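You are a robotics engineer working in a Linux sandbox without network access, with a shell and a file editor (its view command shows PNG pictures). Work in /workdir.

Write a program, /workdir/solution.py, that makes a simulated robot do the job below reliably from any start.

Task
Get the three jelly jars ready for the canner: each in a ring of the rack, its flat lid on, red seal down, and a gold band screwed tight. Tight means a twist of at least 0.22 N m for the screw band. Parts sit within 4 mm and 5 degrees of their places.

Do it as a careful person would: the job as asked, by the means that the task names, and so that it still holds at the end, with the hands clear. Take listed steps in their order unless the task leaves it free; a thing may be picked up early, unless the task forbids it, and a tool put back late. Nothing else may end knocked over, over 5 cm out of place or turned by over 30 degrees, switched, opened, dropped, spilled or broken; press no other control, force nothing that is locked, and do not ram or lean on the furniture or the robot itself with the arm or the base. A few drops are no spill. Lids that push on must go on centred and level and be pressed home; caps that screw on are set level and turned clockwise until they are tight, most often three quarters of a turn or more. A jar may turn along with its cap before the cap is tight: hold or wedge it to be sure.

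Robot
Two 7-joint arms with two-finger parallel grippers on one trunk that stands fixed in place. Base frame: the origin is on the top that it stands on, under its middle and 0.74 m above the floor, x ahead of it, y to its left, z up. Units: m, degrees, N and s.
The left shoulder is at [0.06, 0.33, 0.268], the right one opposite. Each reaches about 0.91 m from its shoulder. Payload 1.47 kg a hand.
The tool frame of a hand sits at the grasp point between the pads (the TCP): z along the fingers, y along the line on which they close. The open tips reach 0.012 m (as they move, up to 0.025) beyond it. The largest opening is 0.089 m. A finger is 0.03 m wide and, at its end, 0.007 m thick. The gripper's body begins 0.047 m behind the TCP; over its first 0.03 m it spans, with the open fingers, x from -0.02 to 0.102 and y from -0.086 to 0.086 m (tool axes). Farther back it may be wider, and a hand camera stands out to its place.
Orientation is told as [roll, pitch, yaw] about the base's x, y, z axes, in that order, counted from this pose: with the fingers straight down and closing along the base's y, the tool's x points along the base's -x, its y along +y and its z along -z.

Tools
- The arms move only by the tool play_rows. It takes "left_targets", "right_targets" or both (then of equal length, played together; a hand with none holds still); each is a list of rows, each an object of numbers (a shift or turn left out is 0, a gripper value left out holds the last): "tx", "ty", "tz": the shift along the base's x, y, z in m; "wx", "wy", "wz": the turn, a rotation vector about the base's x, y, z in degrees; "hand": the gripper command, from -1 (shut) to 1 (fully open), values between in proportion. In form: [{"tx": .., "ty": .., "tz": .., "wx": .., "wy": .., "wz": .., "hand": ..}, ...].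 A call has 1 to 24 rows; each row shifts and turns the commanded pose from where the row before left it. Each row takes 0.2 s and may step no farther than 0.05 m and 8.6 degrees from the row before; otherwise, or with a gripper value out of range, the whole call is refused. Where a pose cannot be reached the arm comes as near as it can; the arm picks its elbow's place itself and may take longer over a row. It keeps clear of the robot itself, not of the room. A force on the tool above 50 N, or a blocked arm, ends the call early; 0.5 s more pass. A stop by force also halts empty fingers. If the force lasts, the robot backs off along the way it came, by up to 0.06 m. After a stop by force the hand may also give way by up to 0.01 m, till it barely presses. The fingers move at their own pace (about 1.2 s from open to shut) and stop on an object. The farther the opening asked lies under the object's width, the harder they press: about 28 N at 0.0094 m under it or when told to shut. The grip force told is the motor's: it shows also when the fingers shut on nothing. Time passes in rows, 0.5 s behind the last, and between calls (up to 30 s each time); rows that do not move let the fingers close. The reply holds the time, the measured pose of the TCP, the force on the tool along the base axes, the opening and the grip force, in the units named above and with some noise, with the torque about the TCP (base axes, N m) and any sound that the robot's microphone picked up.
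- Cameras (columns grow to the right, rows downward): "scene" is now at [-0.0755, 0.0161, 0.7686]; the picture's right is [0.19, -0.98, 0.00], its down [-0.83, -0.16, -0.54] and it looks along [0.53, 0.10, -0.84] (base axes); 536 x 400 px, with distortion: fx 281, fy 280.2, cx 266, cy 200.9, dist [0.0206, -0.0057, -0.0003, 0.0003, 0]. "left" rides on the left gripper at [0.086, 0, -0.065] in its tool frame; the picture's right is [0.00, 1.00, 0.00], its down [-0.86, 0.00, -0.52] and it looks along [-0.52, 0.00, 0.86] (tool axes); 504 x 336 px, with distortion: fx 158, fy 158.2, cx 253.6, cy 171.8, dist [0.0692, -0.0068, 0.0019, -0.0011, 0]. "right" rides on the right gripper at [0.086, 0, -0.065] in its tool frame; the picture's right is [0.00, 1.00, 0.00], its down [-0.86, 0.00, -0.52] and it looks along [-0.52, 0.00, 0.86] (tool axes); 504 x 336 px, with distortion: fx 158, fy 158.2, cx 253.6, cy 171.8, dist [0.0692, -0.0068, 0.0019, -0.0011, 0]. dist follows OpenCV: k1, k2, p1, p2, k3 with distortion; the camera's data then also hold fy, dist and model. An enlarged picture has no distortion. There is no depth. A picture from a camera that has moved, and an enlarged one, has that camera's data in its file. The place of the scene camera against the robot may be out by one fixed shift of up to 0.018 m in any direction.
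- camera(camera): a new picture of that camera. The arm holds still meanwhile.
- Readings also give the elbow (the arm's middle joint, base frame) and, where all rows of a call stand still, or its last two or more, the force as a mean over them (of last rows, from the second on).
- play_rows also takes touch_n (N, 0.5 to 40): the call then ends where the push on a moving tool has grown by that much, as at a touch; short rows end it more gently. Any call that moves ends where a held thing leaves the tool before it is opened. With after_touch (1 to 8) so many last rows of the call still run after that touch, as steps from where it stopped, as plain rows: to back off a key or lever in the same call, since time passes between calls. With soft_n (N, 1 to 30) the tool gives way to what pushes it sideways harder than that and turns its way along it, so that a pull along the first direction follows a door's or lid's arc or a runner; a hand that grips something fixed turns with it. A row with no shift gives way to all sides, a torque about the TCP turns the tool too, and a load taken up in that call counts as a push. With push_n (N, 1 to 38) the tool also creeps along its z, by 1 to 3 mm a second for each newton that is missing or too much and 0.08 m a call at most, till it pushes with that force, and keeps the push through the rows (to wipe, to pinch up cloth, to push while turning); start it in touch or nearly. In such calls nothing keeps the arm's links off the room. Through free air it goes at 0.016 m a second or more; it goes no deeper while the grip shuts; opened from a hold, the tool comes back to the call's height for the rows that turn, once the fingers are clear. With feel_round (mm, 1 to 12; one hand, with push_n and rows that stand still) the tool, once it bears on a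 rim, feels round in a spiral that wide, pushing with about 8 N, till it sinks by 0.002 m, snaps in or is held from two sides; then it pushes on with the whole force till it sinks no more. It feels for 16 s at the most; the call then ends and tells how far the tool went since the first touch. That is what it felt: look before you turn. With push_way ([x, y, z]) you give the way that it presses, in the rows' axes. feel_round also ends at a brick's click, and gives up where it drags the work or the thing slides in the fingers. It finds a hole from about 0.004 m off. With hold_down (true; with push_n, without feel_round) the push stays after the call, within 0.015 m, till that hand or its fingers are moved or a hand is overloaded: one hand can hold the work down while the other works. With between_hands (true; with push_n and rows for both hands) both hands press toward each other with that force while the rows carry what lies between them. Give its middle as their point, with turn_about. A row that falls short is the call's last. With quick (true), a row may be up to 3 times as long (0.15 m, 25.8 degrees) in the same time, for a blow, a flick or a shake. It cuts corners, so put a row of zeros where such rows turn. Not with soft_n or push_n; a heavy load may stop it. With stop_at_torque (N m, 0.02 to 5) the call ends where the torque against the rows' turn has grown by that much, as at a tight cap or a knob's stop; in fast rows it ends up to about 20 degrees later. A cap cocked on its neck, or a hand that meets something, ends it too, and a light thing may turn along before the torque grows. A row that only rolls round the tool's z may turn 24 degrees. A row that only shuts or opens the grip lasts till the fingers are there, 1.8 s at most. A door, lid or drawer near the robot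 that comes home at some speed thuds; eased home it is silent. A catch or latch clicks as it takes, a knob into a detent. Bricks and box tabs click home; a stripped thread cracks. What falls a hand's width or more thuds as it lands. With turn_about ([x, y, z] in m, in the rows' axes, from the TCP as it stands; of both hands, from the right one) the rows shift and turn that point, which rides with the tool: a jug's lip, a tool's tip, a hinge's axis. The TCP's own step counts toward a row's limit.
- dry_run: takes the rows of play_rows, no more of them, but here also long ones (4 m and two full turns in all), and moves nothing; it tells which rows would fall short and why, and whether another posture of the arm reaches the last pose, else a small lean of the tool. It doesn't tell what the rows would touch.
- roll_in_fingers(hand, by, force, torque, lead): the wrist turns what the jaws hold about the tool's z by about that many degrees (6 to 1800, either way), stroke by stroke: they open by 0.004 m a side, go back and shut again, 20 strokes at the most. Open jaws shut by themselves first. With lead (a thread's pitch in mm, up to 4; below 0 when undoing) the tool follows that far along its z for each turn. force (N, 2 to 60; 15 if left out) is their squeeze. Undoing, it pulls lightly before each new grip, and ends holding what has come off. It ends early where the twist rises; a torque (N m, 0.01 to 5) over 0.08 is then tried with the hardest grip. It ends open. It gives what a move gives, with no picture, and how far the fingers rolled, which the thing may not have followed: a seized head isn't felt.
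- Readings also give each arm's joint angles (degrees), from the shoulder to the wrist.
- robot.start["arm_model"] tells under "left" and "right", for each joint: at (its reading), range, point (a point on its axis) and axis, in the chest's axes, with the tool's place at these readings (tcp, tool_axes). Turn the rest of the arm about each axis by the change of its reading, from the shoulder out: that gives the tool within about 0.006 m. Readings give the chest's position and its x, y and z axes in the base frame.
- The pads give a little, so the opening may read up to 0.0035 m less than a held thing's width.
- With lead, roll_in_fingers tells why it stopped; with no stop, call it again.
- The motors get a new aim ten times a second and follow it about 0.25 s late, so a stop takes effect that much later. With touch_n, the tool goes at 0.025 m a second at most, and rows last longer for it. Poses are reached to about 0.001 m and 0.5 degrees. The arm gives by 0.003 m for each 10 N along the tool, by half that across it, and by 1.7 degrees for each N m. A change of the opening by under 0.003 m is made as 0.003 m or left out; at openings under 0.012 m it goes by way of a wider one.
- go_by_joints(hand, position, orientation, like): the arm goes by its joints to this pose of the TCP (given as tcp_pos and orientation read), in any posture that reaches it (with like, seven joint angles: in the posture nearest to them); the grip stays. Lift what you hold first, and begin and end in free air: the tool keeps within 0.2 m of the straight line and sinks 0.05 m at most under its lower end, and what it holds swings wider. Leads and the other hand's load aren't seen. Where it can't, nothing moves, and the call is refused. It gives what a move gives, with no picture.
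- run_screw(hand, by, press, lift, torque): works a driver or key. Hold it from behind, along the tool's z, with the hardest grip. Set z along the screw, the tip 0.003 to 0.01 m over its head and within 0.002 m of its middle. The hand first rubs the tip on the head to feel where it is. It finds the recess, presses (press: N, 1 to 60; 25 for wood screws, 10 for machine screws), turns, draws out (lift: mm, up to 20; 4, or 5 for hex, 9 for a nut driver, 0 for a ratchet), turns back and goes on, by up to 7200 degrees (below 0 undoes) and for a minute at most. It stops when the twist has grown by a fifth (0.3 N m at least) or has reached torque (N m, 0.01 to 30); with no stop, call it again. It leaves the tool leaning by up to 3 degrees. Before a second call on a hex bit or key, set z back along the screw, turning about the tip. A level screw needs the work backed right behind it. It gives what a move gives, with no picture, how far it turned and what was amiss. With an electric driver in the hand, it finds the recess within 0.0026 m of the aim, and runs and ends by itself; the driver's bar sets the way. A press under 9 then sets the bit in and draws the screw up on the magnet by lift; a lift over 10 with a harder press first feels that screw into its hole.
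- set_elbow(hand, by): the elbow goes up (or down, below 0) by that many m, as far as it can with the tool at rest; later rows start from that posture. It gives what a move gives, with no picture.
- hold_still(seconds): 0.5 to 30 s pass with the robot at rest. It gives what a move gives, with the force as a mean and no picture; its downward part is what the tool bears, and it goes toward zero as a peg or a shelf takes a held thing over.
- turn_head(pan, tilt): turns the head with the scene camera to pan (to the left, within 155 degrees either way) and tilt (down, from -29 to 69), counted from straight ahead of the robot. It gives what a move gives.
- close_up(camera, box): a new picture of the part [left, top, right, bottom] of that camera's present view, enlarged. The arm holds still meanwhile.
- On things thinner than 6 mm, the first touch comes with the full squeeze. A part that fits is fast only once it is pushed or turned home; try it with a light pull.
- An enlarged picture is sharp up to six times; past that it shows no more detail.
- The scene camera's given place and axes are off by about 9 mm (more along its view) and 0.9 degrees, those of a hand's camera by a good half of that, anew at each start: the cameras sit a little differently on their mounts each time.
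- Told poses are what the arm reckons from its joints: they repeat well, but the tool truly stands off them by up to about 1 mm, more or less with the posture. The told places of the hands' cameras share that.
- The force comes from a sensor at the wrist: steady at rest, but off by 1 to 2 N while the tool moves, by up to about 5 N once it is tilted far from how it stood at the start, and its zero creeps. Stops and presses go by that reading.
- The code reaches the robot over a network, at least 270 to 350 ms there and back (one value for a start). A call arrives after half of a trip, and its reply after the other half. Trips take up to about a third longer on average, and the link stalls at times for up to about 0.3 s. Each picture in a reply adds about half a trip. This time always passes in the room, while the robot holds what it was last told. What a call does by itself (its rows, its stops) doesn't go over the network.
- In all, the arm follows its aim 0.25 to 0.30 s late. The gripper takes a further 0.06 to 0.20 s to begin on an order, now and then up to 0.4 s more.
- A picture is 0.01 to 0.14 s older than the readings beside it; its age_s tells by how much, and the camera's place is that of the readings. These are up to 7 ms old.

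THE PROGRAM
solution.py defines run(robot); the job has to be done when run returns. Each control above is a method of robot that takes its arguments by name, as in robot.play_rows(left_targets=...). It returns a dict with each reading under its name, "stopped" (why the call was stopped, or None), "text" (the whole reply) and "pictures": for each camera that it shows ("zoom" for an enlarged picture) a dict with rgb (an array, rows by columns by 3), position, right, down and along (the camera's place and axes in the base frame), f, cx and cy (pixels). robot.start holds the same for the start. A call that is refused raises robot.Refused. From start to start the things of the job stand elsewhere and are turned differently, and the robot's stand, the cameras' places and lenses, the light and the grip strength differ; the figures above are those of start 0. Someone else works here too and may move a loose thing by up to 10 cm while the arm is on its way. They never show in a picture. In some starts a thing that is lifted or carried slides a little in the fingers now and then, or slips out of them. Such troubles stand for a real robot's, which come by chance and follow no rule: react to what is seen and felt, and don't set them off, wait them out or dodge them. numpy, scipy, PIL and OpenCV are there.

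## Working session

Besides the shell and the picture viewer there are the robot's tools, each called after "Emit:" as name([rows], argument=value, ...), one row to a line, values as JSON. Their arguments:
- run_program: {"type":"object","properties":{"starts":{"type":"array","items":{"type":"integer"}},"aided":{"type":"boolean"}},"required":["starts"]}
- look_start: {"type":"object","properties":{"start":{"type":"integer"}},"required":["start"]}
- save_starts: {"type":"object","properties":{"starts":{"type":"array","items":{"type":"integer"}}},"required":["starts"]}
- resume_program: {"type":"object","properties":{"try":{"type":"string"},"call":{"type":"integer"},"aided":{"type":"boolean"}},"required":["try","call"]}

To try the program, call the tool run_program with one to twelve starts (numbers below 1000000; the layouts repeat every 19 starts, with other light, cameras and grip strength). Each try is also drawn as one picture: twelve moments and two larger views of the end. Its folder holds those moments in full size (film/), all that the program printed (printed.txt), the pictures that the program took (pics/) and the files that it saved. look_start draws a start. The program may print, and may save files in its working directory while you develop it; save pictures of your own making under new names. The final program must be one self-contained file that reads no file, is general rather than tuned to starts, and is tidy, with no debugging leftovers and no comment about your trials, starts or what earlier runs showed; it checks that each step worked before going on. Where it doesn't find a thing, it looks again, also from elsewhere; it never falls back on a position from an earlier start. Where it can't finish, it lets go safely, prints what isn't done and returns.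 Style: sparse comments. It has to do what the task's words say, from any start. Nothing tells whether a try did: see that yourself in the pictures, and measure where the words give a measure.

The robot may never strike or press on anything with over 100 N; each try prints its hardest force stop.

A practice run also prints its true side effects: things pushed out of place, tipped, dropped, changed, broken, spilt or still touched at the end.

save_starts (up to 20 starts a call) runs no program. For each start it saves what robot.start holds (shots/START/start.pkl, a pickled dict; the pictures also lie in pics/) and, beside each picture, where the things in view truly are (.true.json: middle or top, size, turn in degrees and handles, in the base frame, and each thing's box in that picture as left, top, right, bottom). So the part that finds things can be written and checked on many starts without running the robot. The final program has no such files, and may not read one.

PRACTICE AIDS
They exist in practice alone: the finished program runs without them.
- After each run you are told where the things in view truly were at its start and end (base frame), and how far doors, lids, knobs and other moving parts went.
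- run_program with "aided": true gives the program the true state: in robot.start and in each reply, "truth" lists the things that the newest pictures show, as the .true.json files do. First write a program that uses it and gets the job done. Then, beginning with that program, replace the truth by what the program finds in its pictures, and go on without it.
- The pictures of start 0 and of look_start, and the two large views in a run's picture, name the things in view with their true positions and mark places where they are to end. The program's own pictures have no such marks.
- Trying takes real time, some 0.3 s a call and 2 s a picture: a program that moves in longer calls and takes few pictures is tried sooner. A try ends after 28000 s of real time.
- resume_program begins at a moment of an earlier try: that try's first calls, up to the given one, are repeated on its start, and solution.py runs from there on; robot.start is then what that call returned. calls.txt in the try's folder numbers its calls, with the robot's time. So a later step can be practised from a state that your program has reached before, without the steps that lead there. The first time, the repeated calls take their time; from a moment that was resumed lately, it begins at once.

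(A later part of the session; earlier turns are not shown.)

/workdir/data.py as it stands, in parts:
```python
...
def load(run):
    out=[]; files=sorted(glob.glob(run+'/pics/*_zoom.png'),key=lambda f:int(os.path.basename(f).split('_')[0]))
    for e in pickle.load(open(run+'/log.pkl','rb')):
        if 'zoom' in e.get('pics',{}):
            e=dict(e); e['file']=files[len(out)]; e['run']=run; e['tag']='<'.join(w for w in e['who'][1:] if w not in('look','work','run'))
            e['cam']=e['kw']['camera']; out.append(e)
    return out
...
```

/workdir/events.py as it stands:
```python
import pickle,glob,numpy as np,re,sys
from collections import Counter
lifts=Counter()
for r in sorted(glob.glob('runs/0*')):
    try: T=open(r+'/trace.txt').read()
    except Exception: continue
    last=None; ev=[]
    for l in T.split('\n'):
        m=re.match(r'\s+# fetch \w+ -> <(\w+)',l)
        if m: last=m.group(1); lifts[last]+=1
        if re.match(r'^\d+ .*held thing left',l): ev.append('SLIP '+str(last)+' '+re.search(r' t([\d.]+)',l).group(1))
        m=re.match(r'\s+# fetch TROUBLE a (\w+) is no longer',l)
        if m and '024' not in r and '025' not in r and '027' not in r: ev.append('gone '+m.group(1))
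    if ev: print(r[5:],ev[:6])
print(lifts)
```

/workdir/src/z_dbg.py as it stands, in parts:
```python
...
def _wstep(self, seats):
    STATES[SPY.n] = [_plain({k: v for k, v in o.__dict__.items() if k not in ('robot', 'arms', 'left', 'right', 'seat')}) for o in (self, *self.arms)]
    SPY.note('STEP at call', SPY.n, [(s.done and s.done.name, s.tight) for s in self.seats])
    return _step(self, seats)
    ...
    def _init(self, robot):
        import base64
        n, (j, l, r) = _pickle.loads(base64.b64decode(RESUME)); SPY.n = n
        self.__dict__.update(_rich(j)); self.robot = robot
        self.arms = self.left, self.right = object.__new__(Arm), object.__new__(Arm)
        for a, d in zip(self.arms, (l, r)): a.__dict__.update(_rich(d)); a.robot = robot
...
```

Emit:
run_program(starts=[19,20,21,22,23,24,25,26,27,28], aided=true)

```text
start 19: the program crashed; ended at 846 s after 454 calls; force stops 0; side effects: none; picture: runs/029_start19/film.png
truly, at the start (base frame, m): jelly jar middle [0.537, -0.018, 0.052], turned -171.0 degrees; flat lid middle [0.485, 0.175, 0.03], turned 90.0 degrees; jelly jar middle [0.343, -0.17, 0.052], turned -164.0 degrees; flat lid middle [0.485, 0.243, 0.03], turned 90.0 degrees; jelly jar middle [0.497, -0.231, 0.052], turned 101.0 degrees; flat lid middle [0.485, 0.311, 0.03], turned 90.0 degrees; screw band middle [0.549, 0.097, 0.02], turned -7.0 degrees; screw band middle [0.385, 0.243, 0.02], turned 90.0 degrees; screw band middle [0.319, 0.348, 0.02], turned -133.0 degrees; leaflet middle [0.16, 0.028, 0.133], turned 90.0 degrees; canning rack middle [0.4, 0.025, 0.03], turned 90.0 degrees; parts board middle [0.43, 0.025, 0.014], turned 90.0 degrees
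truly, at the end (base frame, m): jelly jar middle [0.429, 0.069, 0.06], turned 120.0 degrees; flat lid middle [0.429, -0.022, 0.1], turned 30.0 degrees; jelly jar middle [0.35, 0.024, 0.06], turned 125.0 degrees; flat lid middle [0.35, 0.024, 0.1], turned 93.0 degrees; jelly jar middle [0.429, -0.022, 0.06], turned 28.0 degrees; flat lid middle [0.429, 0.069, 0.1], turned -32.0 degrees; screw band middle [0.429, -0.022, 0.096], turned 156.0 degrees; screw band middle [0.35, 0.024, 0.096], turned -46.0 degrees; screw band middle [0.429, 0.069, 0.096], turned -18.0 degrees; canning rack middle [0.401, 0.024, 0.03], turned 90.0 degrees
Setback: a jar is no longer where it was seen.
All three jars are in the rack with their lids on and their bands tight.
Traceback (most recent call last):
  File "solution.py", line 1354, in run
    _pickle.dump(SPY.log, open('log.pkl', 'wb')); _pickle.dump(STATES, open('states.pkl', 'wb'))
                                                  ~~~~~~~~~~~~^^^^^^^^^^^^^^^^^^^^^^^^^^^^^^^^^^
_pickle.PicklingError: Can't pickle <class '<run_path>.Trouble'>: import of module '<run_path>' failed

start 20: the program crashed; ended at 843 s after 442 calls; force stops 0; side effects: none; picture: runs/029_start20/film.png
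truly, at the start (base frame, m): jelly jar middle [0.381, -0.118, 0.052], turned -10.0 degrees; flat lid middle [0.485, 0.175, 0.03], turned 90.0 degrees; jelly jar middle [0.318, -0.257, 0.052], turned 169.0 degrees; flat lid middle [0.485, 0.243, 0.03], turned 90.0 degrees; jelly jar middle [0.5, -0.2, 0.052], turned -78.0 degrees; flat lid middle [0.485, 0.311, 0.03], turned 90.0 degrees; screw band middle [0.57, 0.056, 0.02], turned -176.0 degrees; screw band middle [0.353, 0.233, 0.02], turned -73.0 degrees; screw band middle [0.475, 0.392, 0.008], turned 106.0 degrees; leaflet middle [0.17, 0.025, 0.133], turned 90.0 degrees; canning rack middle [0.4, 0.025, 0.03], turned 90.0 degrees; parts board middle [0.43, 0.025, 0.014], turned 90.0 degrees
truly, at the end (base frame, m): jelly jar middle [0.429, 0.071, 0.06], turned -78.0 degrees; flat lid middle [0.429, -0.019, 0.1], turned 33.0 degrees; jelly jar middle [0.429, -0.02, 0.06], turned 21.0 degrees; flat lid middle [0.35, 0.026, 0.1], turned 91.0 degrees; jelly jar middle [0.349, 0.026, 0.06], turned -148.0 degrees; flat lid middle [0.428, 0.071, 0.1], turned -39.0 degrees; screw band middle [0.429, -0.02, 0.096], turned -4.0 degrees; screw band middle [0.349, 0.026, 0.096], turned 150.0 degrees; screw band middle [0.429, 0.071, 0.096], turned -80.0 degrees; canning rack middle [0.401, 0.025, 0.03], turned 90.0 degrees
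All three jars are in the rack with their lids on and their bands tight.
Traceback (most recent call last):
  File "solution.py", line 1354, in run
    _pickle.dump(SPY.log, open('log.pkl', 'wb')); _pickle.dump(STATES, open('states.pkl', 'wb'))
                                                  ~~~~~~~~~~~~^^^^^^^^^^^^^^^^^^^^^^^^^^^^^^^^^^
_pickle.PicklingError: Can't pickle <class '<run_path>.Trouble'>: import of module '<run_path>' failed

start 21: the program crashed; ended at 762 s after 437 calls; force stops 0; side effects: none; picture: runs/029_start21/film.png
truly, at the start (base frame, m): jelly jar middle [0.398, -0.183, 0.052], turned 170.0 degrees; flat lid middle [0.485, 0.175, 0.03], turned 90.0 degrees; jelly jar middle [0.511, -0.129, 0.052], turned 91.0 degrees; flat lid middle [0.485, 0.243, 0.03], turned 90.0 degrees; jelly jar middle [0.453, -0.294, 0.052], turned -129.0 degrees; flat lid middle [0.485, 0.311, 0.03], turned 90.0 degrees; screw band middle [0.542, 0.025, 0.02], turned 166.0 degrees; screw band middle [0.405, 0.279, 0.02], turned -145.0 degrees; screw band middle [0.405, 0.377, 0.014], turned 46.0 degrees; canning rack middle [0.4, 0.025, 0.03], turned 90.0 degrees; parts board middle [0.43, 0.025, 0.014], turned 90.0 degrees; leaflet middle [0.163, 0.037, 0.133], turned 91.0 degrees
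truly, at the end (base frame, m): jelly jar middle [0.347, 0.025, 0.06], turned 104.0 degrees; flat lid middle [0.425, -0.021, 0.1], turned 33.0 degrees; jelly jar middle [0.428, 0.071, 0.06], turned 92.0 degrees; flat lid middle [0.347, 0.025, 0.1], turned 90.0 degrees; jelly jar middle [0.425, -0.021, 0.06], turned 84.0 degrees; flat lid middle [0.438, 0.226, 0.014], turned 49.0 degrees; screw band middle [0.425, -0.021, 0.096], turned -71.0 degrees; screw band middle [0.347, 0.025, 0.096], turned 157.0 degrees; screw band middle [0.405, 0.377, 0.014], turned 46.0 degrees; canning rack middle [0.4, 0.025, 0.03], turned 90.0 degrees
Setback: the left arm was stopped: stopped in row 12 (left hand): the held thing left the tool; the commanded pose is now the measured one.
Setback: a lid is no longer where it was seen.
Setback: a lid is no longer where it was seen.
Setback: a lid is no longer where it was seen.
Setback: a lid is no longer where it was seen.
Setback: a lid is no longer where it was seen.
Setback: a lid is no longer where it was seen.
Not done: ring 1 still needs: lid, band.
Traceback (most recent call last):
  File "solution.py", line 1354, in run
    _pickle.dump(SPY.log, open('log.pkl', 'wb')); _pickle.dump(STATES, open('states.pkl', 'wb'))
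                                                  ~~~~~~~~~~~~^^^^^^^^^^^^^^^^^^^^^^^^^^^^^^^^^^
_pickle.PicklingError: Can't pickle <class '<run_path>.Trouble'>: import of module '<run_path>' failed

start 22: the program crashed; ended at 891 s after 474 calls; force stops 0; side effects: none; picture: runs/029_start22/film.png
truly, at the start (base frame, m): jelly jar middle [0.36, -0.135, 0.052], turned 78.0 degrees; flat lid middle [0.485, 0.175, 0.03], turned 90.0 degrees; jelly jar middle [0.291, -0.252, 0.052], turned 115.0 degrees; flat lid middle [0.485, 0.243, 0.03], turned 90.0 degrees; jelly jar middle [0.455, -0.231, 0.052], turned -51.0 degrees; flat lid middle [0.485, 0.311, 0.03], turned 90.0 degrees; screw band middle [0.585, 0.038, 0.018], turned 111.0 degrees; screw band middle [0.385, 0.243, 0.02], turned 90.0 degrees; screw band middle [0.396, 0.373, 0.015], turned 27.0 degrees; leaflet middle [0.159, 0.039, 0.133], turned 89.0 degrees; canning rack middle [0.4, 0.025, 0.03], turned 90.0 degrees; parts board middle [0.43, 0.025, 0.014], turned 90.0 degrees
truly, at the end (base frame, m): jelly jar middle [0.428, 0.07, 0.06], turned 12.0 degrees; flat lid middle [0.426, -0.023, 0.1], turned 27.0 degrees; jelly jar middle [0.426, -0.023, 0.06], turned -29.0 degrees; flat lid middle [0.348, 0.025, 0.1], turned 91.0 degrees; jelly jar middle [0.348, 0.025, 0.06], turned -120.0 degrees; flat lid middle [0.428, 0.07, 0.1], turned -32.0 degrees; screw band middle [0.426, -0.023, 0.096], turned -94.0 degrees; screw band middle [0.348, 0.025, 0.096], turned -45.0 degrees; screw band middle [0.428, 0.07, 0.096], turned -77.0 degrees; canning rack middle [0.4, 0.025, 0.03], turned 90.0 degrees
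All three jars are in the rack with their lids on and their bands tight.
Traceback (most recent call last):
  File "solution.py", line 1354, in run
    _pickle.dump(SPY.log, open('log.pkl', 'wb')); _pickle.dump(STATES, open('states.pkl', 'wb'))
                                                  ~~~~~~~~~~~~^^^^^^^^^^^^^^^^^^^^^^^^^^^^^^^^^^
_pickle.PicklingError: Can't pickle <class '<run_path>.Trouble'>: import of module '<run_path>' failed

start 23: the program crashed; ended at 871 s after 459 calls; force stops 0; side effects: none; picture: runs/029_start23/film.png
truly, at the start (base frame, m): jelly jar middle [0.47, -0.255, 0.052], turned 9.0 degrees; flat lid middle [0.485, 0.175, 0.03], turned 90.0 degrees; jelly jar middle [0.38, -0.111, 0.052], turned -5.0 degrees; flat lid middle [0.485, 0.243, 0.03], turned 90.0 degrees; jelly jar middle [0.532, -0.121, 0.052], turned -108.0 degrees; flat lid middle [0.485, 0.311, 0.03], turned 90.0 degrees; screw band middle [0.569, 0.039, 0.02], turned -77.0 degrees; screw band middle [0.341, 0.267, 0.02], turned 46.0 degrees; screw band middle [0.342, 0.383, 0.014], turned 35.0 degrees; canning rack middle [0.4, 0.025, 0.03], turned 90.0 degrees; parts board middle [0.43, 0.025, 0.014], turned 90.0 degrees; leaflet middle [0.162, 0.034, 0.133], turned 90.0 degrees
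truly, at the end (base frame, m): jelly jar middle [0.426, -0.022, 0.06], turned -140.0 degrees; flat lid middle [0.426, -0.022, 0.1], turned 34.0 degrees; jelly jar middle [0.427, 0.07, 0.06], turned -74.0 degrees; flat lid middle [0.348, 0.024, 0.1], turned 91.0 degrees; jelly jar middle [0.348, 0.024, 0.06], turned -177.0 degrees; flat lid middle [0.426, 0.07, 0.1], turned -34.0 degrees; screw band middle [0.426, -0.022, 0.096], turned 97.0 degrees; screw band middle [0.348, 0.024, 0.096], turned -91.0 degrees; screw band middle [0.427, 0.07, 0.096], turned -45.0 degrees; canning rack middle [0.401, 0.025, 0.03], turned 90.0 degrees
All three jars are in the rack with their lids on and their bands tight.
Traceback (most recent call last):
  File "solution.py", line 1354, in run
    _pickle.dump(SPY.log, open('log.pkl', 'wb')); _pickle.dump(STATES, open('states.pkl', 'wb'))
                                                  ~~~~~~~~~~~~^^^^^^^^^^^^^^^^^^^^^^^^^^^^^^^^^^
_pickle.PicklingError: Can't pickle <class '<run_path>.Trouble'>: import of module '<run_path>' failed

start 24: the program crashed; ended at 859 s after 453 calls; force stops 0; side effects: none; picture: runs/029_start24/film.png
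truly, at the start (base frame, m): jelly jar middle [0.353, -0.124, 0.052], turned -65.0 degrees; flat lid middle [0.485, 0.175, 0.03], turned 90.0 degrees; jelly jar middle [0.312, -0.262, 0.052], turned 141.0 degrees; flat lid middle [0.485, 0.243, 0.03], turned 90.0 degrees; jelly jar middle [0.45, -0.218, 0.052], turned -169.0 degrees; flat lid middle [0.485, 0.311, 0.03], turned 90.0 degrees; screw band middle [0.585, 0.115, 0.018], turned 45.0 degrees; screw band middle [0.296, 0.296, 0.02], turned -75.0 degrees; screw band middle [0.396, 0.349, 0.02], turned -129.0 degrees; canning rack middle [0.4, 0.025, 0.03], turned 90.0 degrees; parts board middle [0.43, 0.025, 0.014], turned 90.0 degrees; leaflet middle [0.167, 0.019, 0.133], turned 91.0 degrees
truly, at the end (base frame, m): jelly jar middle [0.427, 0.07, 0.06], turned -132.0 degrees; flat lid middle [0.429, -0.02, 0.1], turned 31.0 degrees; jelly jar middle [0.429, -0.02, 0.06], turned 151.0 degrees; flat lid middle [0.35, 0.026, 0.1], turned 94.0 degrees; jelly jar middle [0.349, 0.026, 0.06], turned 124.0 degrees; flat lid middle [0.427, 0.07, 0.1], turned -36.0 degrees; screw band middle [0.429, -0.02, 0.096], turned -164.0 degrees; screw band middle [0.349, 0.026, 0.096], turned 123.0 degrees; screw band middle [0.427, 0.07, 0.096], turned -15.0 degrees; canning rack middle [0.401, 0.025, 0.03], turned 90.0 degrees
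All three jars are in the rack with their lids on and their bands tight.
Traceback (most recent call last):
  File "solution.py", line 1354, in run
    _pickle.dump(SPY.log, open('log.pkl', 'wb')); _pickle.dump(STATES, open('states.pkl', 'wb'))
                                                  ~~~~~~~~~~~~^^^^^^^^^^^^^^^^^^^^^^^^^^^^^^^^^^
_pickle.PicklingError: Can't pickle <class '<run_path>.Trouble'>: import of module '<run_path>' failed

start 25: the program crashed; ended at 850 s after 452 calls; force stops 0; side effects: none; picture: runs/029_start25/film.png
truly, at the start (base frame, m): jelly jar middle [0.36, -0.135, 0.052], turned 78.0 degrees; flat lid middle [0.485, 0.175, 0.03], turned 90.0 degrees; jelly jar middle [0.368, -0.259, 0.052], turned 130.0 degrees; flat lid middle [0.485, 0.243, 0.03], turned 90.0 degrees; jelly jar middle [0.485, -0.167, 0.052], turned -136.0 degrees; flat lid middle [0.485, 0.311, 0.03], turned 90.0 degrees; screw band middle [0.385, 0.175, 0.02], turned 90.0 degrees; screw band middle [0.385, 0.243, 0.02], turned 90.0 degrees; screw band middle [0.526, 0.4, 0.008], turned -47.0 degrees; canning rack middle [0.4, 0.025, 0.03], turned 90.0 degrees; parts board middle [0.43, 0.025, 0.014], turned 90.0 degrees; leaflet middle [0.158, 0.006, 0.133], turned 91.0 degrees
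truly, at the end (base frame, m): jelly jar middle [0.429, 0.071, 0.06], turned 12.0 degrees; flat lid middle [0.43, -0.019, 0.1], turned 30.0 degrees; jelly jar middle [0.429, -0.02, 0.06], turned -19.0 degrees; flat lid middle [0.351, 0.025, 0.1], turned 93.0 degrees; jelly jar middle [0.35, 0.026, 0.06], turned 155.0 degrees; flat lid middle [0.428, 0.071, 0.1], turned -16.0 degrees; screw band middle [0.429, -0.02, 0.096], turned 156.0 degrees; screw band middle [0.35, 0.026, 0.096], turned -47.0 degrees; screw band middle [0.429, 0.071, 0.096], turned 121.0 degrees; canning rack middle [0.402, 0.026, 0.03], turned 90.0 degrees
All three jars are in the rack with their lids on and their bands tight.
Traceback (most recent call last):
  File "solution.py", line 1354, in run
    _pickle.dump(SPY.log, open('log.pkl', 'wb')); _pickle.dump(STATES, open('states.pkl', 'wb'))
                                                  ~~~~~~~~~~~~^^^^^^^^^^^^^^^^^^^^^^^^^^^^^^^^^^
_pickle.PicklingError: Can't pickle <class '<run_path>.Trouble'>: import of module '<run_path>' failed

start 26: the program crashed; ended at 860 s after 467 calls; force stops 0; side effects: none; picture: runs/029_start26/film.png
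truly, at the start (base frame, m): jelly jar middle [0.335, -0.133, 0.052], turned 151.0 degrees; flat lid middle [0.485, 0.175, 0.03], turned 90.0 degrees; jelly jar middle [0.393, -0.228, 0.052], turned -178.0 degrees; flat lid middle [0.485, 0.243, 0.03], turned 90.0 degrees; jelly jar middle [0.491, -0.155, 0.052], turned -108.0 degrees; flat lid middle [0.485, 0.311, 0.03], turned 90.0 degrees; screw band middle [0.577, 0.096, 0.02], turned -21.0 degrees; screw band middle [0.306, 0.302, 0.02], turned -157.0 degrees; screw band middle [0.486, 0.409, 0.008], turned -18.0 degrees; canning rack middle [0.4, 0.025, 0.03], turned 90.0 degrees; parts board middle [0.43, 0.025, 0.014], turned 90.0 degrees; leaflet middle [0.17, 0.025, 0.133], turned 90.0 degrees
truly, at the end (base frame, m): jelly jar middle [0.429, 0.068, 0.06], turned 82.0 degrees; flat lid middle [0.429, -0.023, 0.1], turned 27.0 degrees; jelly jar middle [0.429, -0.022, 0.06], turned 33.0 degrees; flat lid middle [0.349, 0.023, 0.1], turned 92.0 degrees; jelly jar middle [0.35, 0.024, 0.06], turned -177.0 degrees; flat lid middle [0.429, 0.069, 0.1], turned -37.0 degrees; screw band middle [0.429, -0.022, 0.096], turned 155.0 degrees; screw band middle [0.35, 0.024, 0.096], turned 44.0 degrees; screw band middle [0.429, 0.068, 0.096], turned 141.0 degrees; canning rack middle [0.401, 0.024, 0.03], turned 90.0 degrees
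Setback: the right arm was stopped: stopped in row 7 (right hand): the held thing left the tool; the commanded pose is now the measured one.
All three jars are in the rack with their lids on and their bands tight.
Traceback (most recent call last):
  File "solution.py", line 1354, in run
    _pickle.dump(SPY.log, open('log.pkl', 'wb')); _pickle.dump(STATES, open('states.pkl', 'wb'))
                                                  ~~~~~~~~~~~~^^^^^^^^^^^^^^^^^^^^^^^^^^^^^^^^^^
_pickle.PicklingError: Can't pickle <class '<run_path>.Trouble'>: import of module '<run_path>' failed

start 27: the program crashed; ended at 845 s after 448 calls; force stops 0; side effects: none; picture: runs/029_start27/film.png
truly, at the start (base frame, m): jelly jar middle [0.533, -0.08, 0.052], turned 92.0 degrees; flat lid middle [0.485, 0.175, 0.03], turned 90.0 degrees; jelly jar middle [0.392, -0.274, 0.052], turned 145.0 degrees; flat lid middle [0.485, 0.243, 0.03], turned 90.0 degrees; jelly jar middle [0.432, -0.118, 0.052], turned -5.0 degrees; flat lid middle [0.485, 0.311, 0.03], turned 90.0 degrees; screw band middle [0.385, 0.175, 0.02], turned 90.0 degrees; screw band middle [0.382, 0.406, 0.008], turned -137.0 degrees; screw band middle [0.303, 0.319, 0.02], turned -3.0 degrees; canning rack middle [0.4, 0.025, 0.03], turned 90.0 degrees; parts board middle [0.43, 0.025, 0.014], turned 90.0 degrees; leaflet middle [0.162, 0.028, 0.133], turned 90.0 degrees
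truly, at the end (base frame, m): jelly jar middle [0.427, 0.071, 0.06], turned 24.0 degrees; flat lid middle [0.427, -0.021, 0.1], turned 31.0 degrees; jelly jar middle [0.427, -0.02, 0.06], turned 157.0 degrees; flat lid middle [0.348, 0.027, 0.1], turned 93.0 degrees; jelly jar middle [0.348, 0.027, 0.06], turned -73.0 degrees; flat lid middle [0.427, 0.07, 0.1], turned -33.0 degrees; screw band middle [0.427, -0.02, 0.096], turned 162.0 degrees; screw band middle [0.427, 0.071, 0.096], turned 26.0 degrees; screw band middle [0.348, 0.027, 0.096], turned -166.0 degrees; canning rack middle [0.401, 0.025, 0.03], turned 90.0 degrees
All three jars are in the rack with their lids on and their bands tight.
Traceback (most recent call last):
  File "solution.py", line 1354, in run
    _pickle.dump(SPY.log, open('log.pkl', 'wb')); _pickle.dump(STATES, open('states.pkl', 'wb'))
                                                  ~~~~~~~~~~~~^^^^^^^^^^^^^^^^^^^^^^^^^^^^^^^^^^
_pickle.PicklingError: Can't pickle <class '<run_path>.Trouble'>: import of module '<run_path>' failed

start 28: the program crashed; ended at 905 s after 474 calls; force stops 0; side effects: none; picture: runs/029_start28/film.png
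truly, at the start (base frame, m): jelly jar middle [0.301, -0.282, 0.052], turned 166.0 degrees; flat lid middle [0.485, 0.175, 0.03], turned 90.0 degrees; jelly jar middle [0.409, -0.284, 0.052], turned 76.0 degrees; flat lid middle [0.485, 0.243, 0.03], turned 90.0 degrees; jelly jar middle [0.514, -0.172, 0.052], turned -19.0 degrees; flat lid middle [0.485, 0.311, 0.03], turned 90.0 degrees; screw band middle [0.587, -0.073, 0.018], turned 109.0 degrees; screw band middle [0.363, 0.216, 0.02], turned -74.0 degrees; screw band middle [0.456, 0.397, 0.008], turned -90.0 degrees; canning rack middle [0.4, 0.025, 0.03], turned 90.0 degrees; leaflet middle [0.163, 0.007, 0.133], turned 92.0 degrees; parts board middle [0.43, 0.025, 0.014], turned 90.0 degrees
truly, at the end (base frame, m): jelly jar middle [0.349, 0.027, 0.06], turned 150.0 degrees; flat lid middle [0.429, -0.019, 0.1], turned 32.0 degrees; jelly jar middle [0.428, -0.019, 0.06], turned 88.0 degrees; flat lid middle [0.35, 0.027, 0.1], turned 93.0 degrees; jelly jar middle [0.429, 0.073, 0.06], turned -85.0 degrees; flat lid middle [0.429, 0.073, 0.1], turned -31.0 degrees; screw band middle [0.428, -0.019, 0.096], turned -58.0 degrees; screw band middle [0.349, 0.027, 0.096], turned 150.0 degrees; screw band middle [0.429, 0.073, 0.096], turned 76.0 degrees; canning rack middle [0.401, 0.026, 0.03], turned 90.0 degrees
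Setback: a jar is no longer where it was seen.
All three jars are in the rack with their lids on and their bands tight.
Traceback (most recent call last):
  File "solution.py", line 1354, in run
    _pickle.dump(SPY.log, open('log.pkl', 'wb')); _pickle.dump(STATES, open('states.pkl', 'wb'))
                                                  ~~~~~~~~~~~~^^^^^^^^^^^^^^^^^^^^^^^^^^^^^^^^^^
_pickle.PicklingError: Can't pickle <class '<run_path>.Trouble'>: import of module '<run_path>' failed
```

```bash
cd /workdir && sed -i "s/if k not in ('robot', 'arms', 'left', 'right', 'seat')/if k not in ('robot', 'arms', 'left', 'right', 'seat', 'mishaps')/" src/z_dbg.py && sed -i "s/self.__dict__.update(_rich(j)); self.robot = robot/self.__dict__.update(_rich(j)); self.robot = robot; self.mishaps = (Trouble, robot.Refused)/" src/z_dbg.py && cat tr.sh show.py; grep -n "left the tool" runs/029_start21/trace.txt | cut -c1-300; n=$(grep "left the tool" runs/029_start21/trace.txt | head -1 | cut -d' ' -f1); ./tr.sh 029_start21 $((n-8)) $((n+28)) 260
```

```text
#!/bin/bash
# tr.sh run from to : trace lines, compact
sed -n "$2,$3p" $1/trace.txt | grep -v "# pose_for\|# park" | sed 's/ q\[[^]]*\]//; s/play_rows //; s/<serve.*{/ {/; s/<step//; s/, /,/g' | cut -c1-${4:-230}
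import sys
from vis import *
r=sys.argv[1]; D=load(r); ims=[];lab=[]
a=[int(x) for x in sys.argv[2:]]
for e in D:
    if (a[0]<=e['n']<=a[1] if len(a)==2 else e['n'] in a): ims.append(pic(e)['rgb']); lab.append(f"{e['n']} {e['tag']}")
sheet(ims,cols=min(4,len(ims)),scale=0.9 if len(ims)>3 else 1.25,labels=lab)
390:170 play_rows move<reach<travel<carry {} t283.8 l [0.4607, 0.2114, 0.1353] [0.0, 0.3, -125.0] F[-0.4, 0.9, 0.3] T[-0.14, -0.07, -0.03] w0.0448 g0.0 q[48, -3, -31, 136, -2, 46, 73] stopped in row 12 (left hand): the held thing left the tool; the commanded pose is now the 
392:   # deliver TROUBLE the left arm was stopped: stopped in row 12 (left hand): the held thing left the tool; the commanded pose is now the measured one
393:   # serve TROUBLE the left arm was stopped: stopped in row 12 (left hand): the held thing left the tool; the commanded pose is now the measured onesed: can't read 029_start21/trace.txt: No such file or directory
```

```bash
cd /workdir && ./tr.sh runs/029_start21 378 470 240; python3 show.py runs/029_start21 171 215
```

```text
166 move<reach<fetch {} t275.9 l [0.4848,0.3109,0.0725] [0.1,0.1,-125.1] F[-0.3,1.1,0.1] T[-0.16,-0.05,-0.02] w0.0685 g0.1  
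        lid [0.485,0.311,0.03] y90.0 t0
167 close_up look<fetch<serve 
   # locate -> <lid [484.5,310.7,28.1] lean[0.0,0.1] m0.95>
168 move<fetch {'touch_n': 4} t278.6 l [0.4851,0.3102,0.0483] [0.1,0.2,-125.1] F[-0.2,1.3,0.1] T[-0.2,-0.03,-0.01] w0.0685 g0.1  
        lid [0.485,0.311,0.03] y90.0 t0
169 grip<take<fetch {} t280.8 l [0.4851,0.3102,0.0485] [0.1,0.1,-125.1] F[-0.1,1.4,0.3] T[-0.22,-0.01,-0.01] w0.0519 g19.2  
        lid [0.485,0.311,0.03] y90.0 t0
   # fetch left -> <lid [484.5,310.7,28.1] lean[0.0,0.1] m0.95>
170 move<reach<travel<carry {} t283.8 l [0.4607,0.2114,0.1353] [0.0,0.3,-125.0] F[-0.4,0.9,0.3] T[-0.14,-0.07,-0.03] w0.0448 g0.0 stopped in row 12 (left hand): the held thing left the tool; the commanded pose is now the 
        lid [0.438,0.226,0.014] y49.0 t180
   # deliver TROUBLE the left arm was stopped: stopped in row 12 (left hand): the held thing left the tool; the commanded pose is now the measured one
   # serve TROUBLE the left arm was stopped: stopped in row 12 (left hand): the held thing left the tool; the commanded pose is now the measured one
171 grip<back_off<recover {} t285.4 l [0.4607,0.2114,0.1353] [0.1,0.2,-125.0] F[-0.1,0.9,0.2] T[-0.15,-0.03,-0.01] w0.0743 g0.1  
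        lid [0.438,0.226,0.014] y49.0 t180
172 move<back_off<recover {} t287.1 l [0.4609,0.2119,0.16] [0.1,0.2,-125.0] F[-0.2,1.3,0.3] T[-0.19,-0.03,-0.02] w0.0743 g0.1  
        lid [0.438,0.226,0.014] y49.0 t180
   # recover -> None
   # STEP at call 172 [('jar',False),('lid',False),('lid',False)]
173 move<reach<swing<park {} t288.5 l [0.4615,0.212,0.19] [0.1,0.2,-125.0] F[-0.3,1.4,0.1] T[-0.21,-0.05,-0.02] w0.0743 g0.1  
        lid [0.438,0.226,0.014] y49.0 t180
174 go_by_joints swing<park<views_from_head<survey  t292.5 l [0.3797,0.3996,0.2605] [0.0,0.2,90.2] F[-0.5,0.9,0.6] T[-0.15,-0.07,-0.02] w0.0743 g0.2  
175 close_up scene<views_from_head<survey 
176 close_up scene<views_from_head<survey 
177 close_up scene<views_from_head<survey 
   # note_loose -> [<band [402.0,280.0,12.0] lean[0.0,0.0] m0.95> <band [538.5,27.5,12.0] lean[0.0,0.0] m0.89> <band [400.5,374.0,8.0] lean[-19.0,0.0] m0.83>]
178 go_by_joints swing<views_from_hands<look_around  t297.5 l [0.3863,0.0572,0.2405] [0.1,0.1,120.1] F[-0.5,1.3,0.1] T[-0.2,-0.08,-0.01] w0.0743 g0.1  
179 close_up look<views_from_hands<look_around 
180 go_by_joints swing<park<views_from_hands<look_around  t300.9 l [0.3803,0.3996,0.2604] [-0.1,0.0,90.1] F[-0.2,1.2,0.2] T[-0.18,-0.03,-0.01] w0.0743 g0.2  
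   # note_loose -> [<lid [438.2,229.0,8.0] lean[-19.0,0.0] m0.80> <band [548.2,26.1,8.0] lean[-0.0,-19.0] m0.95> <band [402.0,280.0,12.0] lean[0.0,0.0] m0.95> <band [400.5,374.0,8.0] lean[-19.0,0.0] m0.83>]
   # next_pair lid -> [seat0 <lid [438.2,229.0,8.0] lean[-19.0,0.0] m0.80>]
181 go_by_joints swing<inspect<check<serve  t303.9 l [0.3905,0.1342,0.1896] [0.2,-0.1,120.1] F[-0.2,1.0,0.5] T[-0.16,-0.05,-0.02] w0.0743 g0.1  
182 close_up look<inspect<check<serve 
   # locate -> None
   # locate -> <jar [426.6,71.7,19.5] lean[-0.0,0.0] m0.96>
183 move<reach<inspect<check {} t306.1 l [0.4252,0.0705,0.1605] [-0.2,0.1,120.1] F[-0.3,1.1,0.3] T[-0.17,-0.04,-0.01] w0.0743 g0.2  
        jar [0.428,0.072,0.06] y92.0 t0
184 close_up look<inspect<check<serve 
   # locate -> <jar [426.7,71.8,20.1] lean[0.0,-0.0] m0.88>
   # inspect left seat0 -> <jar [426.7,71.8,20.1] lean[0.0,-0.0] m0.88>
   # sits_right seat0 -> True
   # check left seat0 -> <jar [426.7,71.8,20.1] lean[0.0,-0.0] m0.88>
185 move<reach<swing<fetch {} t308.0 l [0.4249,0.0703,0.19] [-0.2,0.2,120.1] F[-0.1,1.2,0.2] T[-0.18,-0.02,-0.02] w0.0743 g0.1  
        jar [0.428,0.072,0.06] y92.0 t0
186 go_by_joints swing<fetch<serve  t312.5 l [0.4385,0.2295,0.1902] [0.0,0.0,-84.9] F[-0.1,0.8,0.0] T[-0.15,-0.01,-0.01] w0.0743 g0.1  
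        lid [0.438,0.226,0.014] y49.0 t180
187 move<reach<fetch {} t313.9 l [0.438,0.2302,0.1596] [0.0,0.0,-84.9] F[0.1,1.2,0.3] T[-0.19,0.0,-0.02] w0.0704 g0.2  
        lid [0.438,0.226,0.014] y49.0 t180
188 close_up look<fetch<serve 
   # locate -> None
   # fetch TROUBLE a lid is no longer where it was seen
   # serve TROUBLE a lid is no longer where it was seen
   # recover -> None
   # STEP at call 188 [('jar',False),('lid',False),('lid',False)]
189 move<reach<swing<park {} t316.0 l [0.4379,0.2298,0.1899] [0.0,0.0,-84.9] F[0.2,1.4,0.6] T[-0.22,0.04,-0.02] w0.0704 g0.0  
        lid [0.438,0.226,0.014] y49.0 t180
190 go_by_joints swing<park<views_from_head<survey  t320.7 l [0.38,0.3999,0.2599] [-0.1,0.2,90.1] F[-0.2,1.2,0.1] T[-0.19,-0.03,-0.02] w0.0704 g0.0  
191 close_up scene<views_from_head<survey 
192 close_up scene<views_from_head<survey 
193 close_up scene<views_from_head<survey 
   # note_loose -> [<lid [438.3,227.4,8.0] lean[0.0,19.0] m0.84> <band [402.0,280.0,12.0] lean[0.0,0.0] m0.94> <band [538.5,27.5,12.0] lean[0.0,0.0] m0.90> <band [400.5,374.0,8.0] lean[-19.0,0.0] m0.83>]
   # next_pair lid -> [seat0 <lid [438.3,227.4,8.0] lean[0.0,19.0] m0.84>]
194 go_by_joints swing<inspect<check<serve  t326.2 l [0.3536,0.07,0.1899] [0.1,0.2,-179.9] F[-0.2,1.2,0.2] T[-0.18,-0.03,-0.02] w0.0704 g0.1  
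195 close_up look<inspect<check<serve 
   # locate -> None
   # locate -> <jar [426.6,71.9,19.4] lean[0.0,-0.0] m0.97>
196 move<reach<inspect<check {} t328.4 l [0.4266,0.0718,0.1599] [0.1,-0.3,-180.0] F[-0.3,1.2,-0.1] T[-0.2,-0.04,-0.02] w0.0704 g0.0  
        jar [0.428,0.072,0.06] y92.0 t0
197 close_up look<inspect<check<serve 
   # locate -> <jar [426.6,71.7,20.2] lean[-0.0,0.0] m0.86>
   # inspect left seat0 -> <jar [426.6,71.7,20.2] lean[-0.0,0.0] m0.86>
   # sits_right seat0 -> True
   # check left seat0 -> <jar [426.6,71.7,20.2] lean[-0.0,0.0] m0.86>
198 move<reach<swing<fetch {} t330.3 l [0.4264,0.0716,0.1905] [0.1,-0.3,-180.0] F[-0.1,1.3,0.3] T[-0.21,-0.04,-0.01] w0.0704 g0.1  
        jar [0.428,0.072,0.06] y92.0 t0
199 go_by_joints swing<fetch<serve  t331.8 l [0.4388,0.2277,0.1898] [-0.1,0.0,175.0] F[-0.1,0.9,0.3] T[-0.15,-0.01,-0.02] w0.0704 g0.1  
        lid [0.438,0.226,0.014] y49.0 t180
200 move<reach<fetch {} t333.3 l [0.4393,0.2271,0.1607] [0.0,-0.1,175.0] F[-0.3,1.0,0.3] T[-0.18,-0.04,0.0] w0.0704 g0.0  
        lid [0.438,0.226,0.014] y49.0 t180
201 close_up look<fetch<serve 
   # locate -> None
   # fetch TROUBLE a lid is no longer where it was seen
   # serve TROUBLE a lid is no longer where it was seen
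   # recover -> None
   # STEP at call 201 [('jar',False),('lid',False),('lid',False)]
```

View /workdir/pics/a.png

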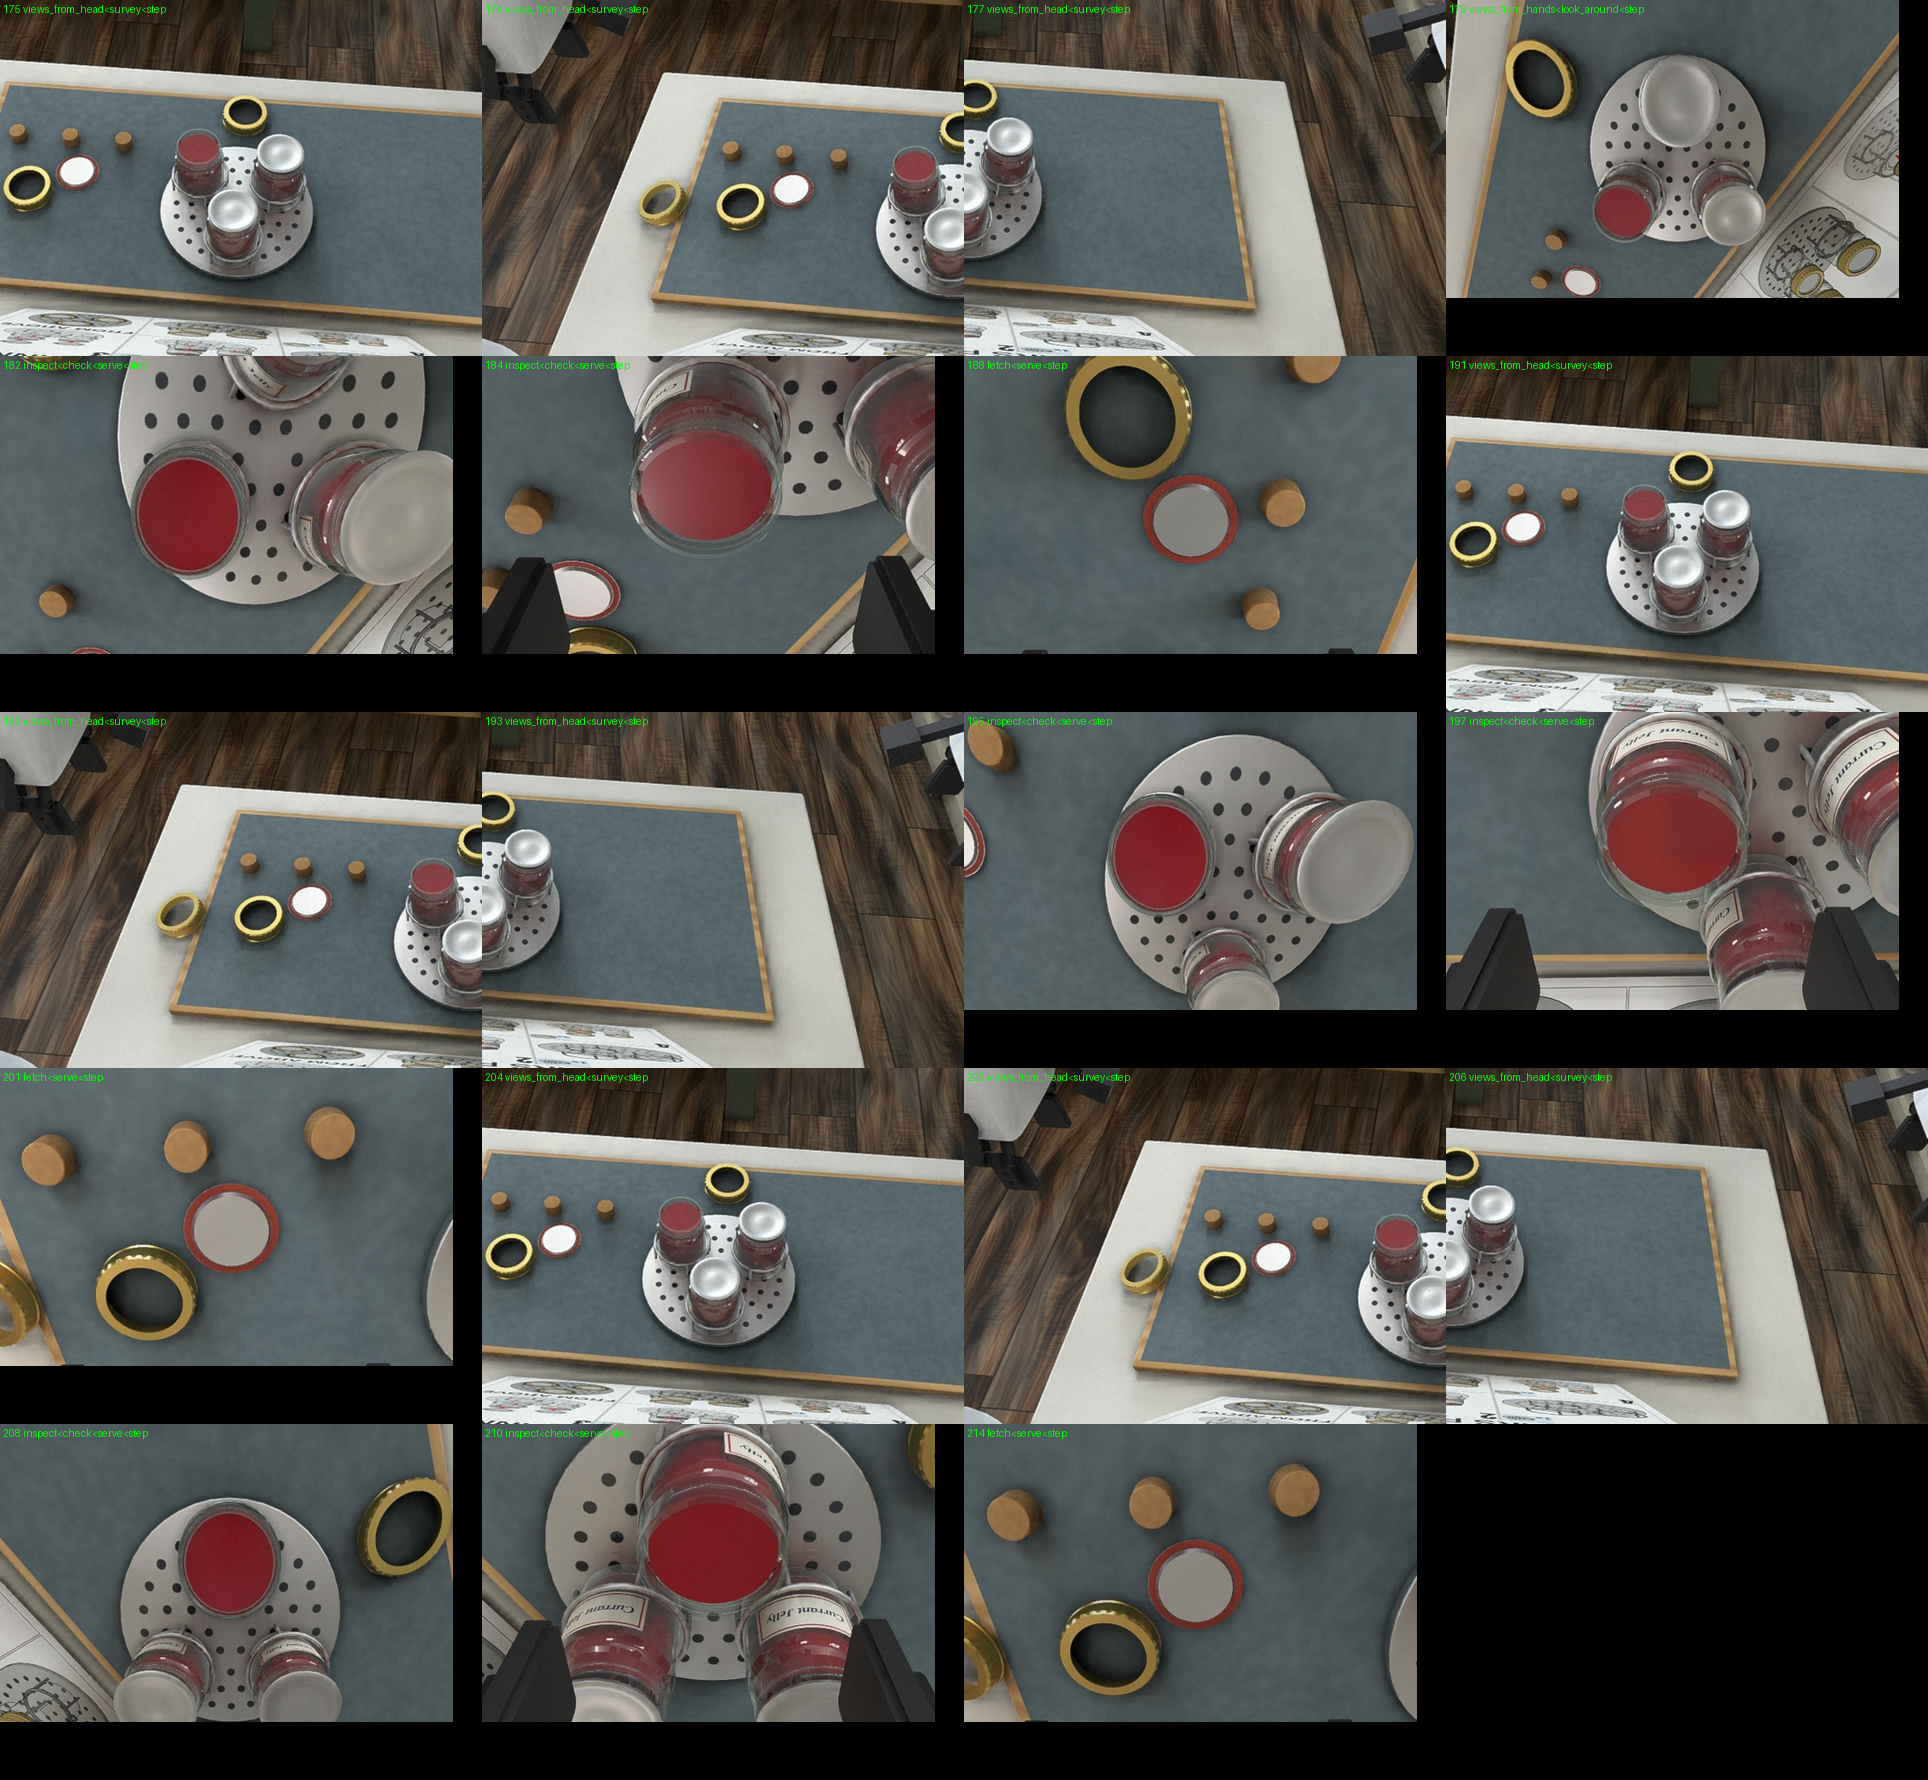

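```bash
cd /workdir && cat plan.py | head -40; python3 - <<'P'
import pickle,numpy as np
np.set_printoptions(suppress=True,precision=3,linewidth=200)
s=pickle.load(open('shots/0/start.pkl','rb'))
for k,v in s['arm_model']['left'].items(): print(k,np.array(v))
print(np.array(s['arm_model']['right']['range']), np.array(s['arm_model']['right']['axis']))
P
grep -h "^drop" runs/02[78]*/printed.txt; python3 events.py 2>/dev/null | tail -40
```

```text
import pickle,glob,time,sys
for f in ['a_core','b_parts','b_rack','b_toppled','d_job']: exec(compile(open(f'src/{f}.py').read(),f,'exec'))
z=open('src/z_dbg.py').read()
exec(z[z.index('def _fmt'):z.index('class _Spy')]); exec(z[z.index('def _rich'):z.index('STATES = {}')])
np.set_printoptions(suppress=True,linewidth=200,precision=4)
def job_at(run,n):
    j,l,r=pickle.load(open(run+'/states.pkl','rb'))[n]
    self=object.__new__(Job); self.__dict__.update(_rich(j))
    self.arms=self.left,self.right=object.__new__(Arm),object.__new__(Arm)
    for a,d in zip(self.arms,(l,r)): a.__dict__.update(_rich(d))
    return self
def lying(c,way,tilt=90):
    lean=tilt*heading(way+90); return Part(JAR,np.array(c)-0.04*turn(lean)[:,2],lean)
at [  41.34  -21.87   -6.97  119.72   -2.59   81.99 -144.78]
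range [[-175.  175.]
 [-116.  118.]
 [-175.  175.]
 [  -3.  181.]
 [-175.  175.]
 [ -95.  178.]
 [-175.  175.]]
point [[ 0.06   0.33   0.   ]
 [ 0.06   0.33   0.   ]
 [-0.022  0.402  0.272]
 [ 0.019  0.375  0.291]
 [ 0.306  0.176  0.321]
 [ 0.306  0.176  0.321]
 [ 0.368  0.132  0.224]]
axis [[ 0.     0.    -1.   ]
 [ 0.66   0.751  0.   ]
 [ 0.28  -0.246 -0.928]
 [ 0.571  0.82  -0.045]
 [-0.809  0.571  0.139]
 [ 0.577  0.817 -0.   ]
 [-0.     0.001  1.   ]]
slides [False False False False False False False]
tcp [0.369 0.132 0.074]
tool_axes [[-1.     0.    -0.   ]
 [ 0.     1.    -0.001]
 [ 0.    -0.001 -1.   ]]
[[-175.  175.]
 [-116.  118.]
 [-175.  175.]
 [  -3.  181.]
 [-175.  175.]
 [ -95.  178.]
 [-175.  175.]] [[ 0.     0.     1.   ]
 [-0.967 -0.254  0.   ]
 [ 0.16  -0.609  0.777]
 [-0.224  0.744  0.629]
 [ 0.839  0.475 -0.264]
 [-0.493  0.87  -0.   ]
 [ 0.001  0.    -1.   ]]
drop lid [0.47  0.125] -> ([0.469, 0.124, 0.014], 0) call 123
drop lid [0.401 0.109] -> ([0.384, 0.125, 0.019], 168) call 175
drop lid [0.441 0.023] -> ([0.511, 0.044, 0.018], 171) call 122
drop lid [0.417 0.169] -> ([0.418, 0.167, 0.014], 0) call 175
drop lid [0.474 0.138] -> ([0.438, 0.152, 0.014], 0) call 128
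drop lid [0.58  0.172] -> ([0.596, 0.172, 0.009], 19) call 174
drop lid [0.553 0.391] -> ([0.553, 0.391, 0.002], 0) call 226
drop lid [0.582 0.175] -> ([0.592, 0.176, 0.009], 21) call 123
drop lid [0.53  0.361] -> ([0.53, 0.361, 0.011], 25) call 176
drop lid [0.571 0.119] -> ([0.572, 0.12, 0.014], 0) call 124
drop lid [0.586 0.277] -> ([0.587, 0.276, 0.011], 25) call 176
016_start3 ['SLIP None 139.1']
017_start9 ['gone jar', 'gone jar', 'gone jar', 'gone jar', 'gone jar', 'gone jar']
018_start9 ['gone jar', 'gone jar']
020_start10 ['SLIP jar 109.9']
022_start15 ['gone jar', 'SLIP jar 173.7', 'gone jar', 'gone jar', 'gone jar', 'gone jar']
022_start7 ['gone jar']
025_start1 ['SLIP jar 112.3']
025_start17 ['SLIP jar 63.1']
025_start2 ['SLIP jar 646.4']
026_start17 ['SLIP jar 473.6']
026_start5 ['gone jar', 'SLIP jar 419.8', 'gone jar']
028_start10 ['gone jar', 'SLIP jar 132.5', 'SLIP jar 207.5']
028_start16 ['gone lid', 'gone lid']
028_start4 ['gone lid']
029_start19 ['gone jar']
029_start21 ['SLIP lid 283.8', 'gone lid', 'gone lid', 'gone lid', 'gone lid', 'gone lid']
029_start26 ['SLIP jar 60.4']
029_start28 ['gone jar']
Counter({'jar': 157, 'lid': 95, 'band': 87})
```

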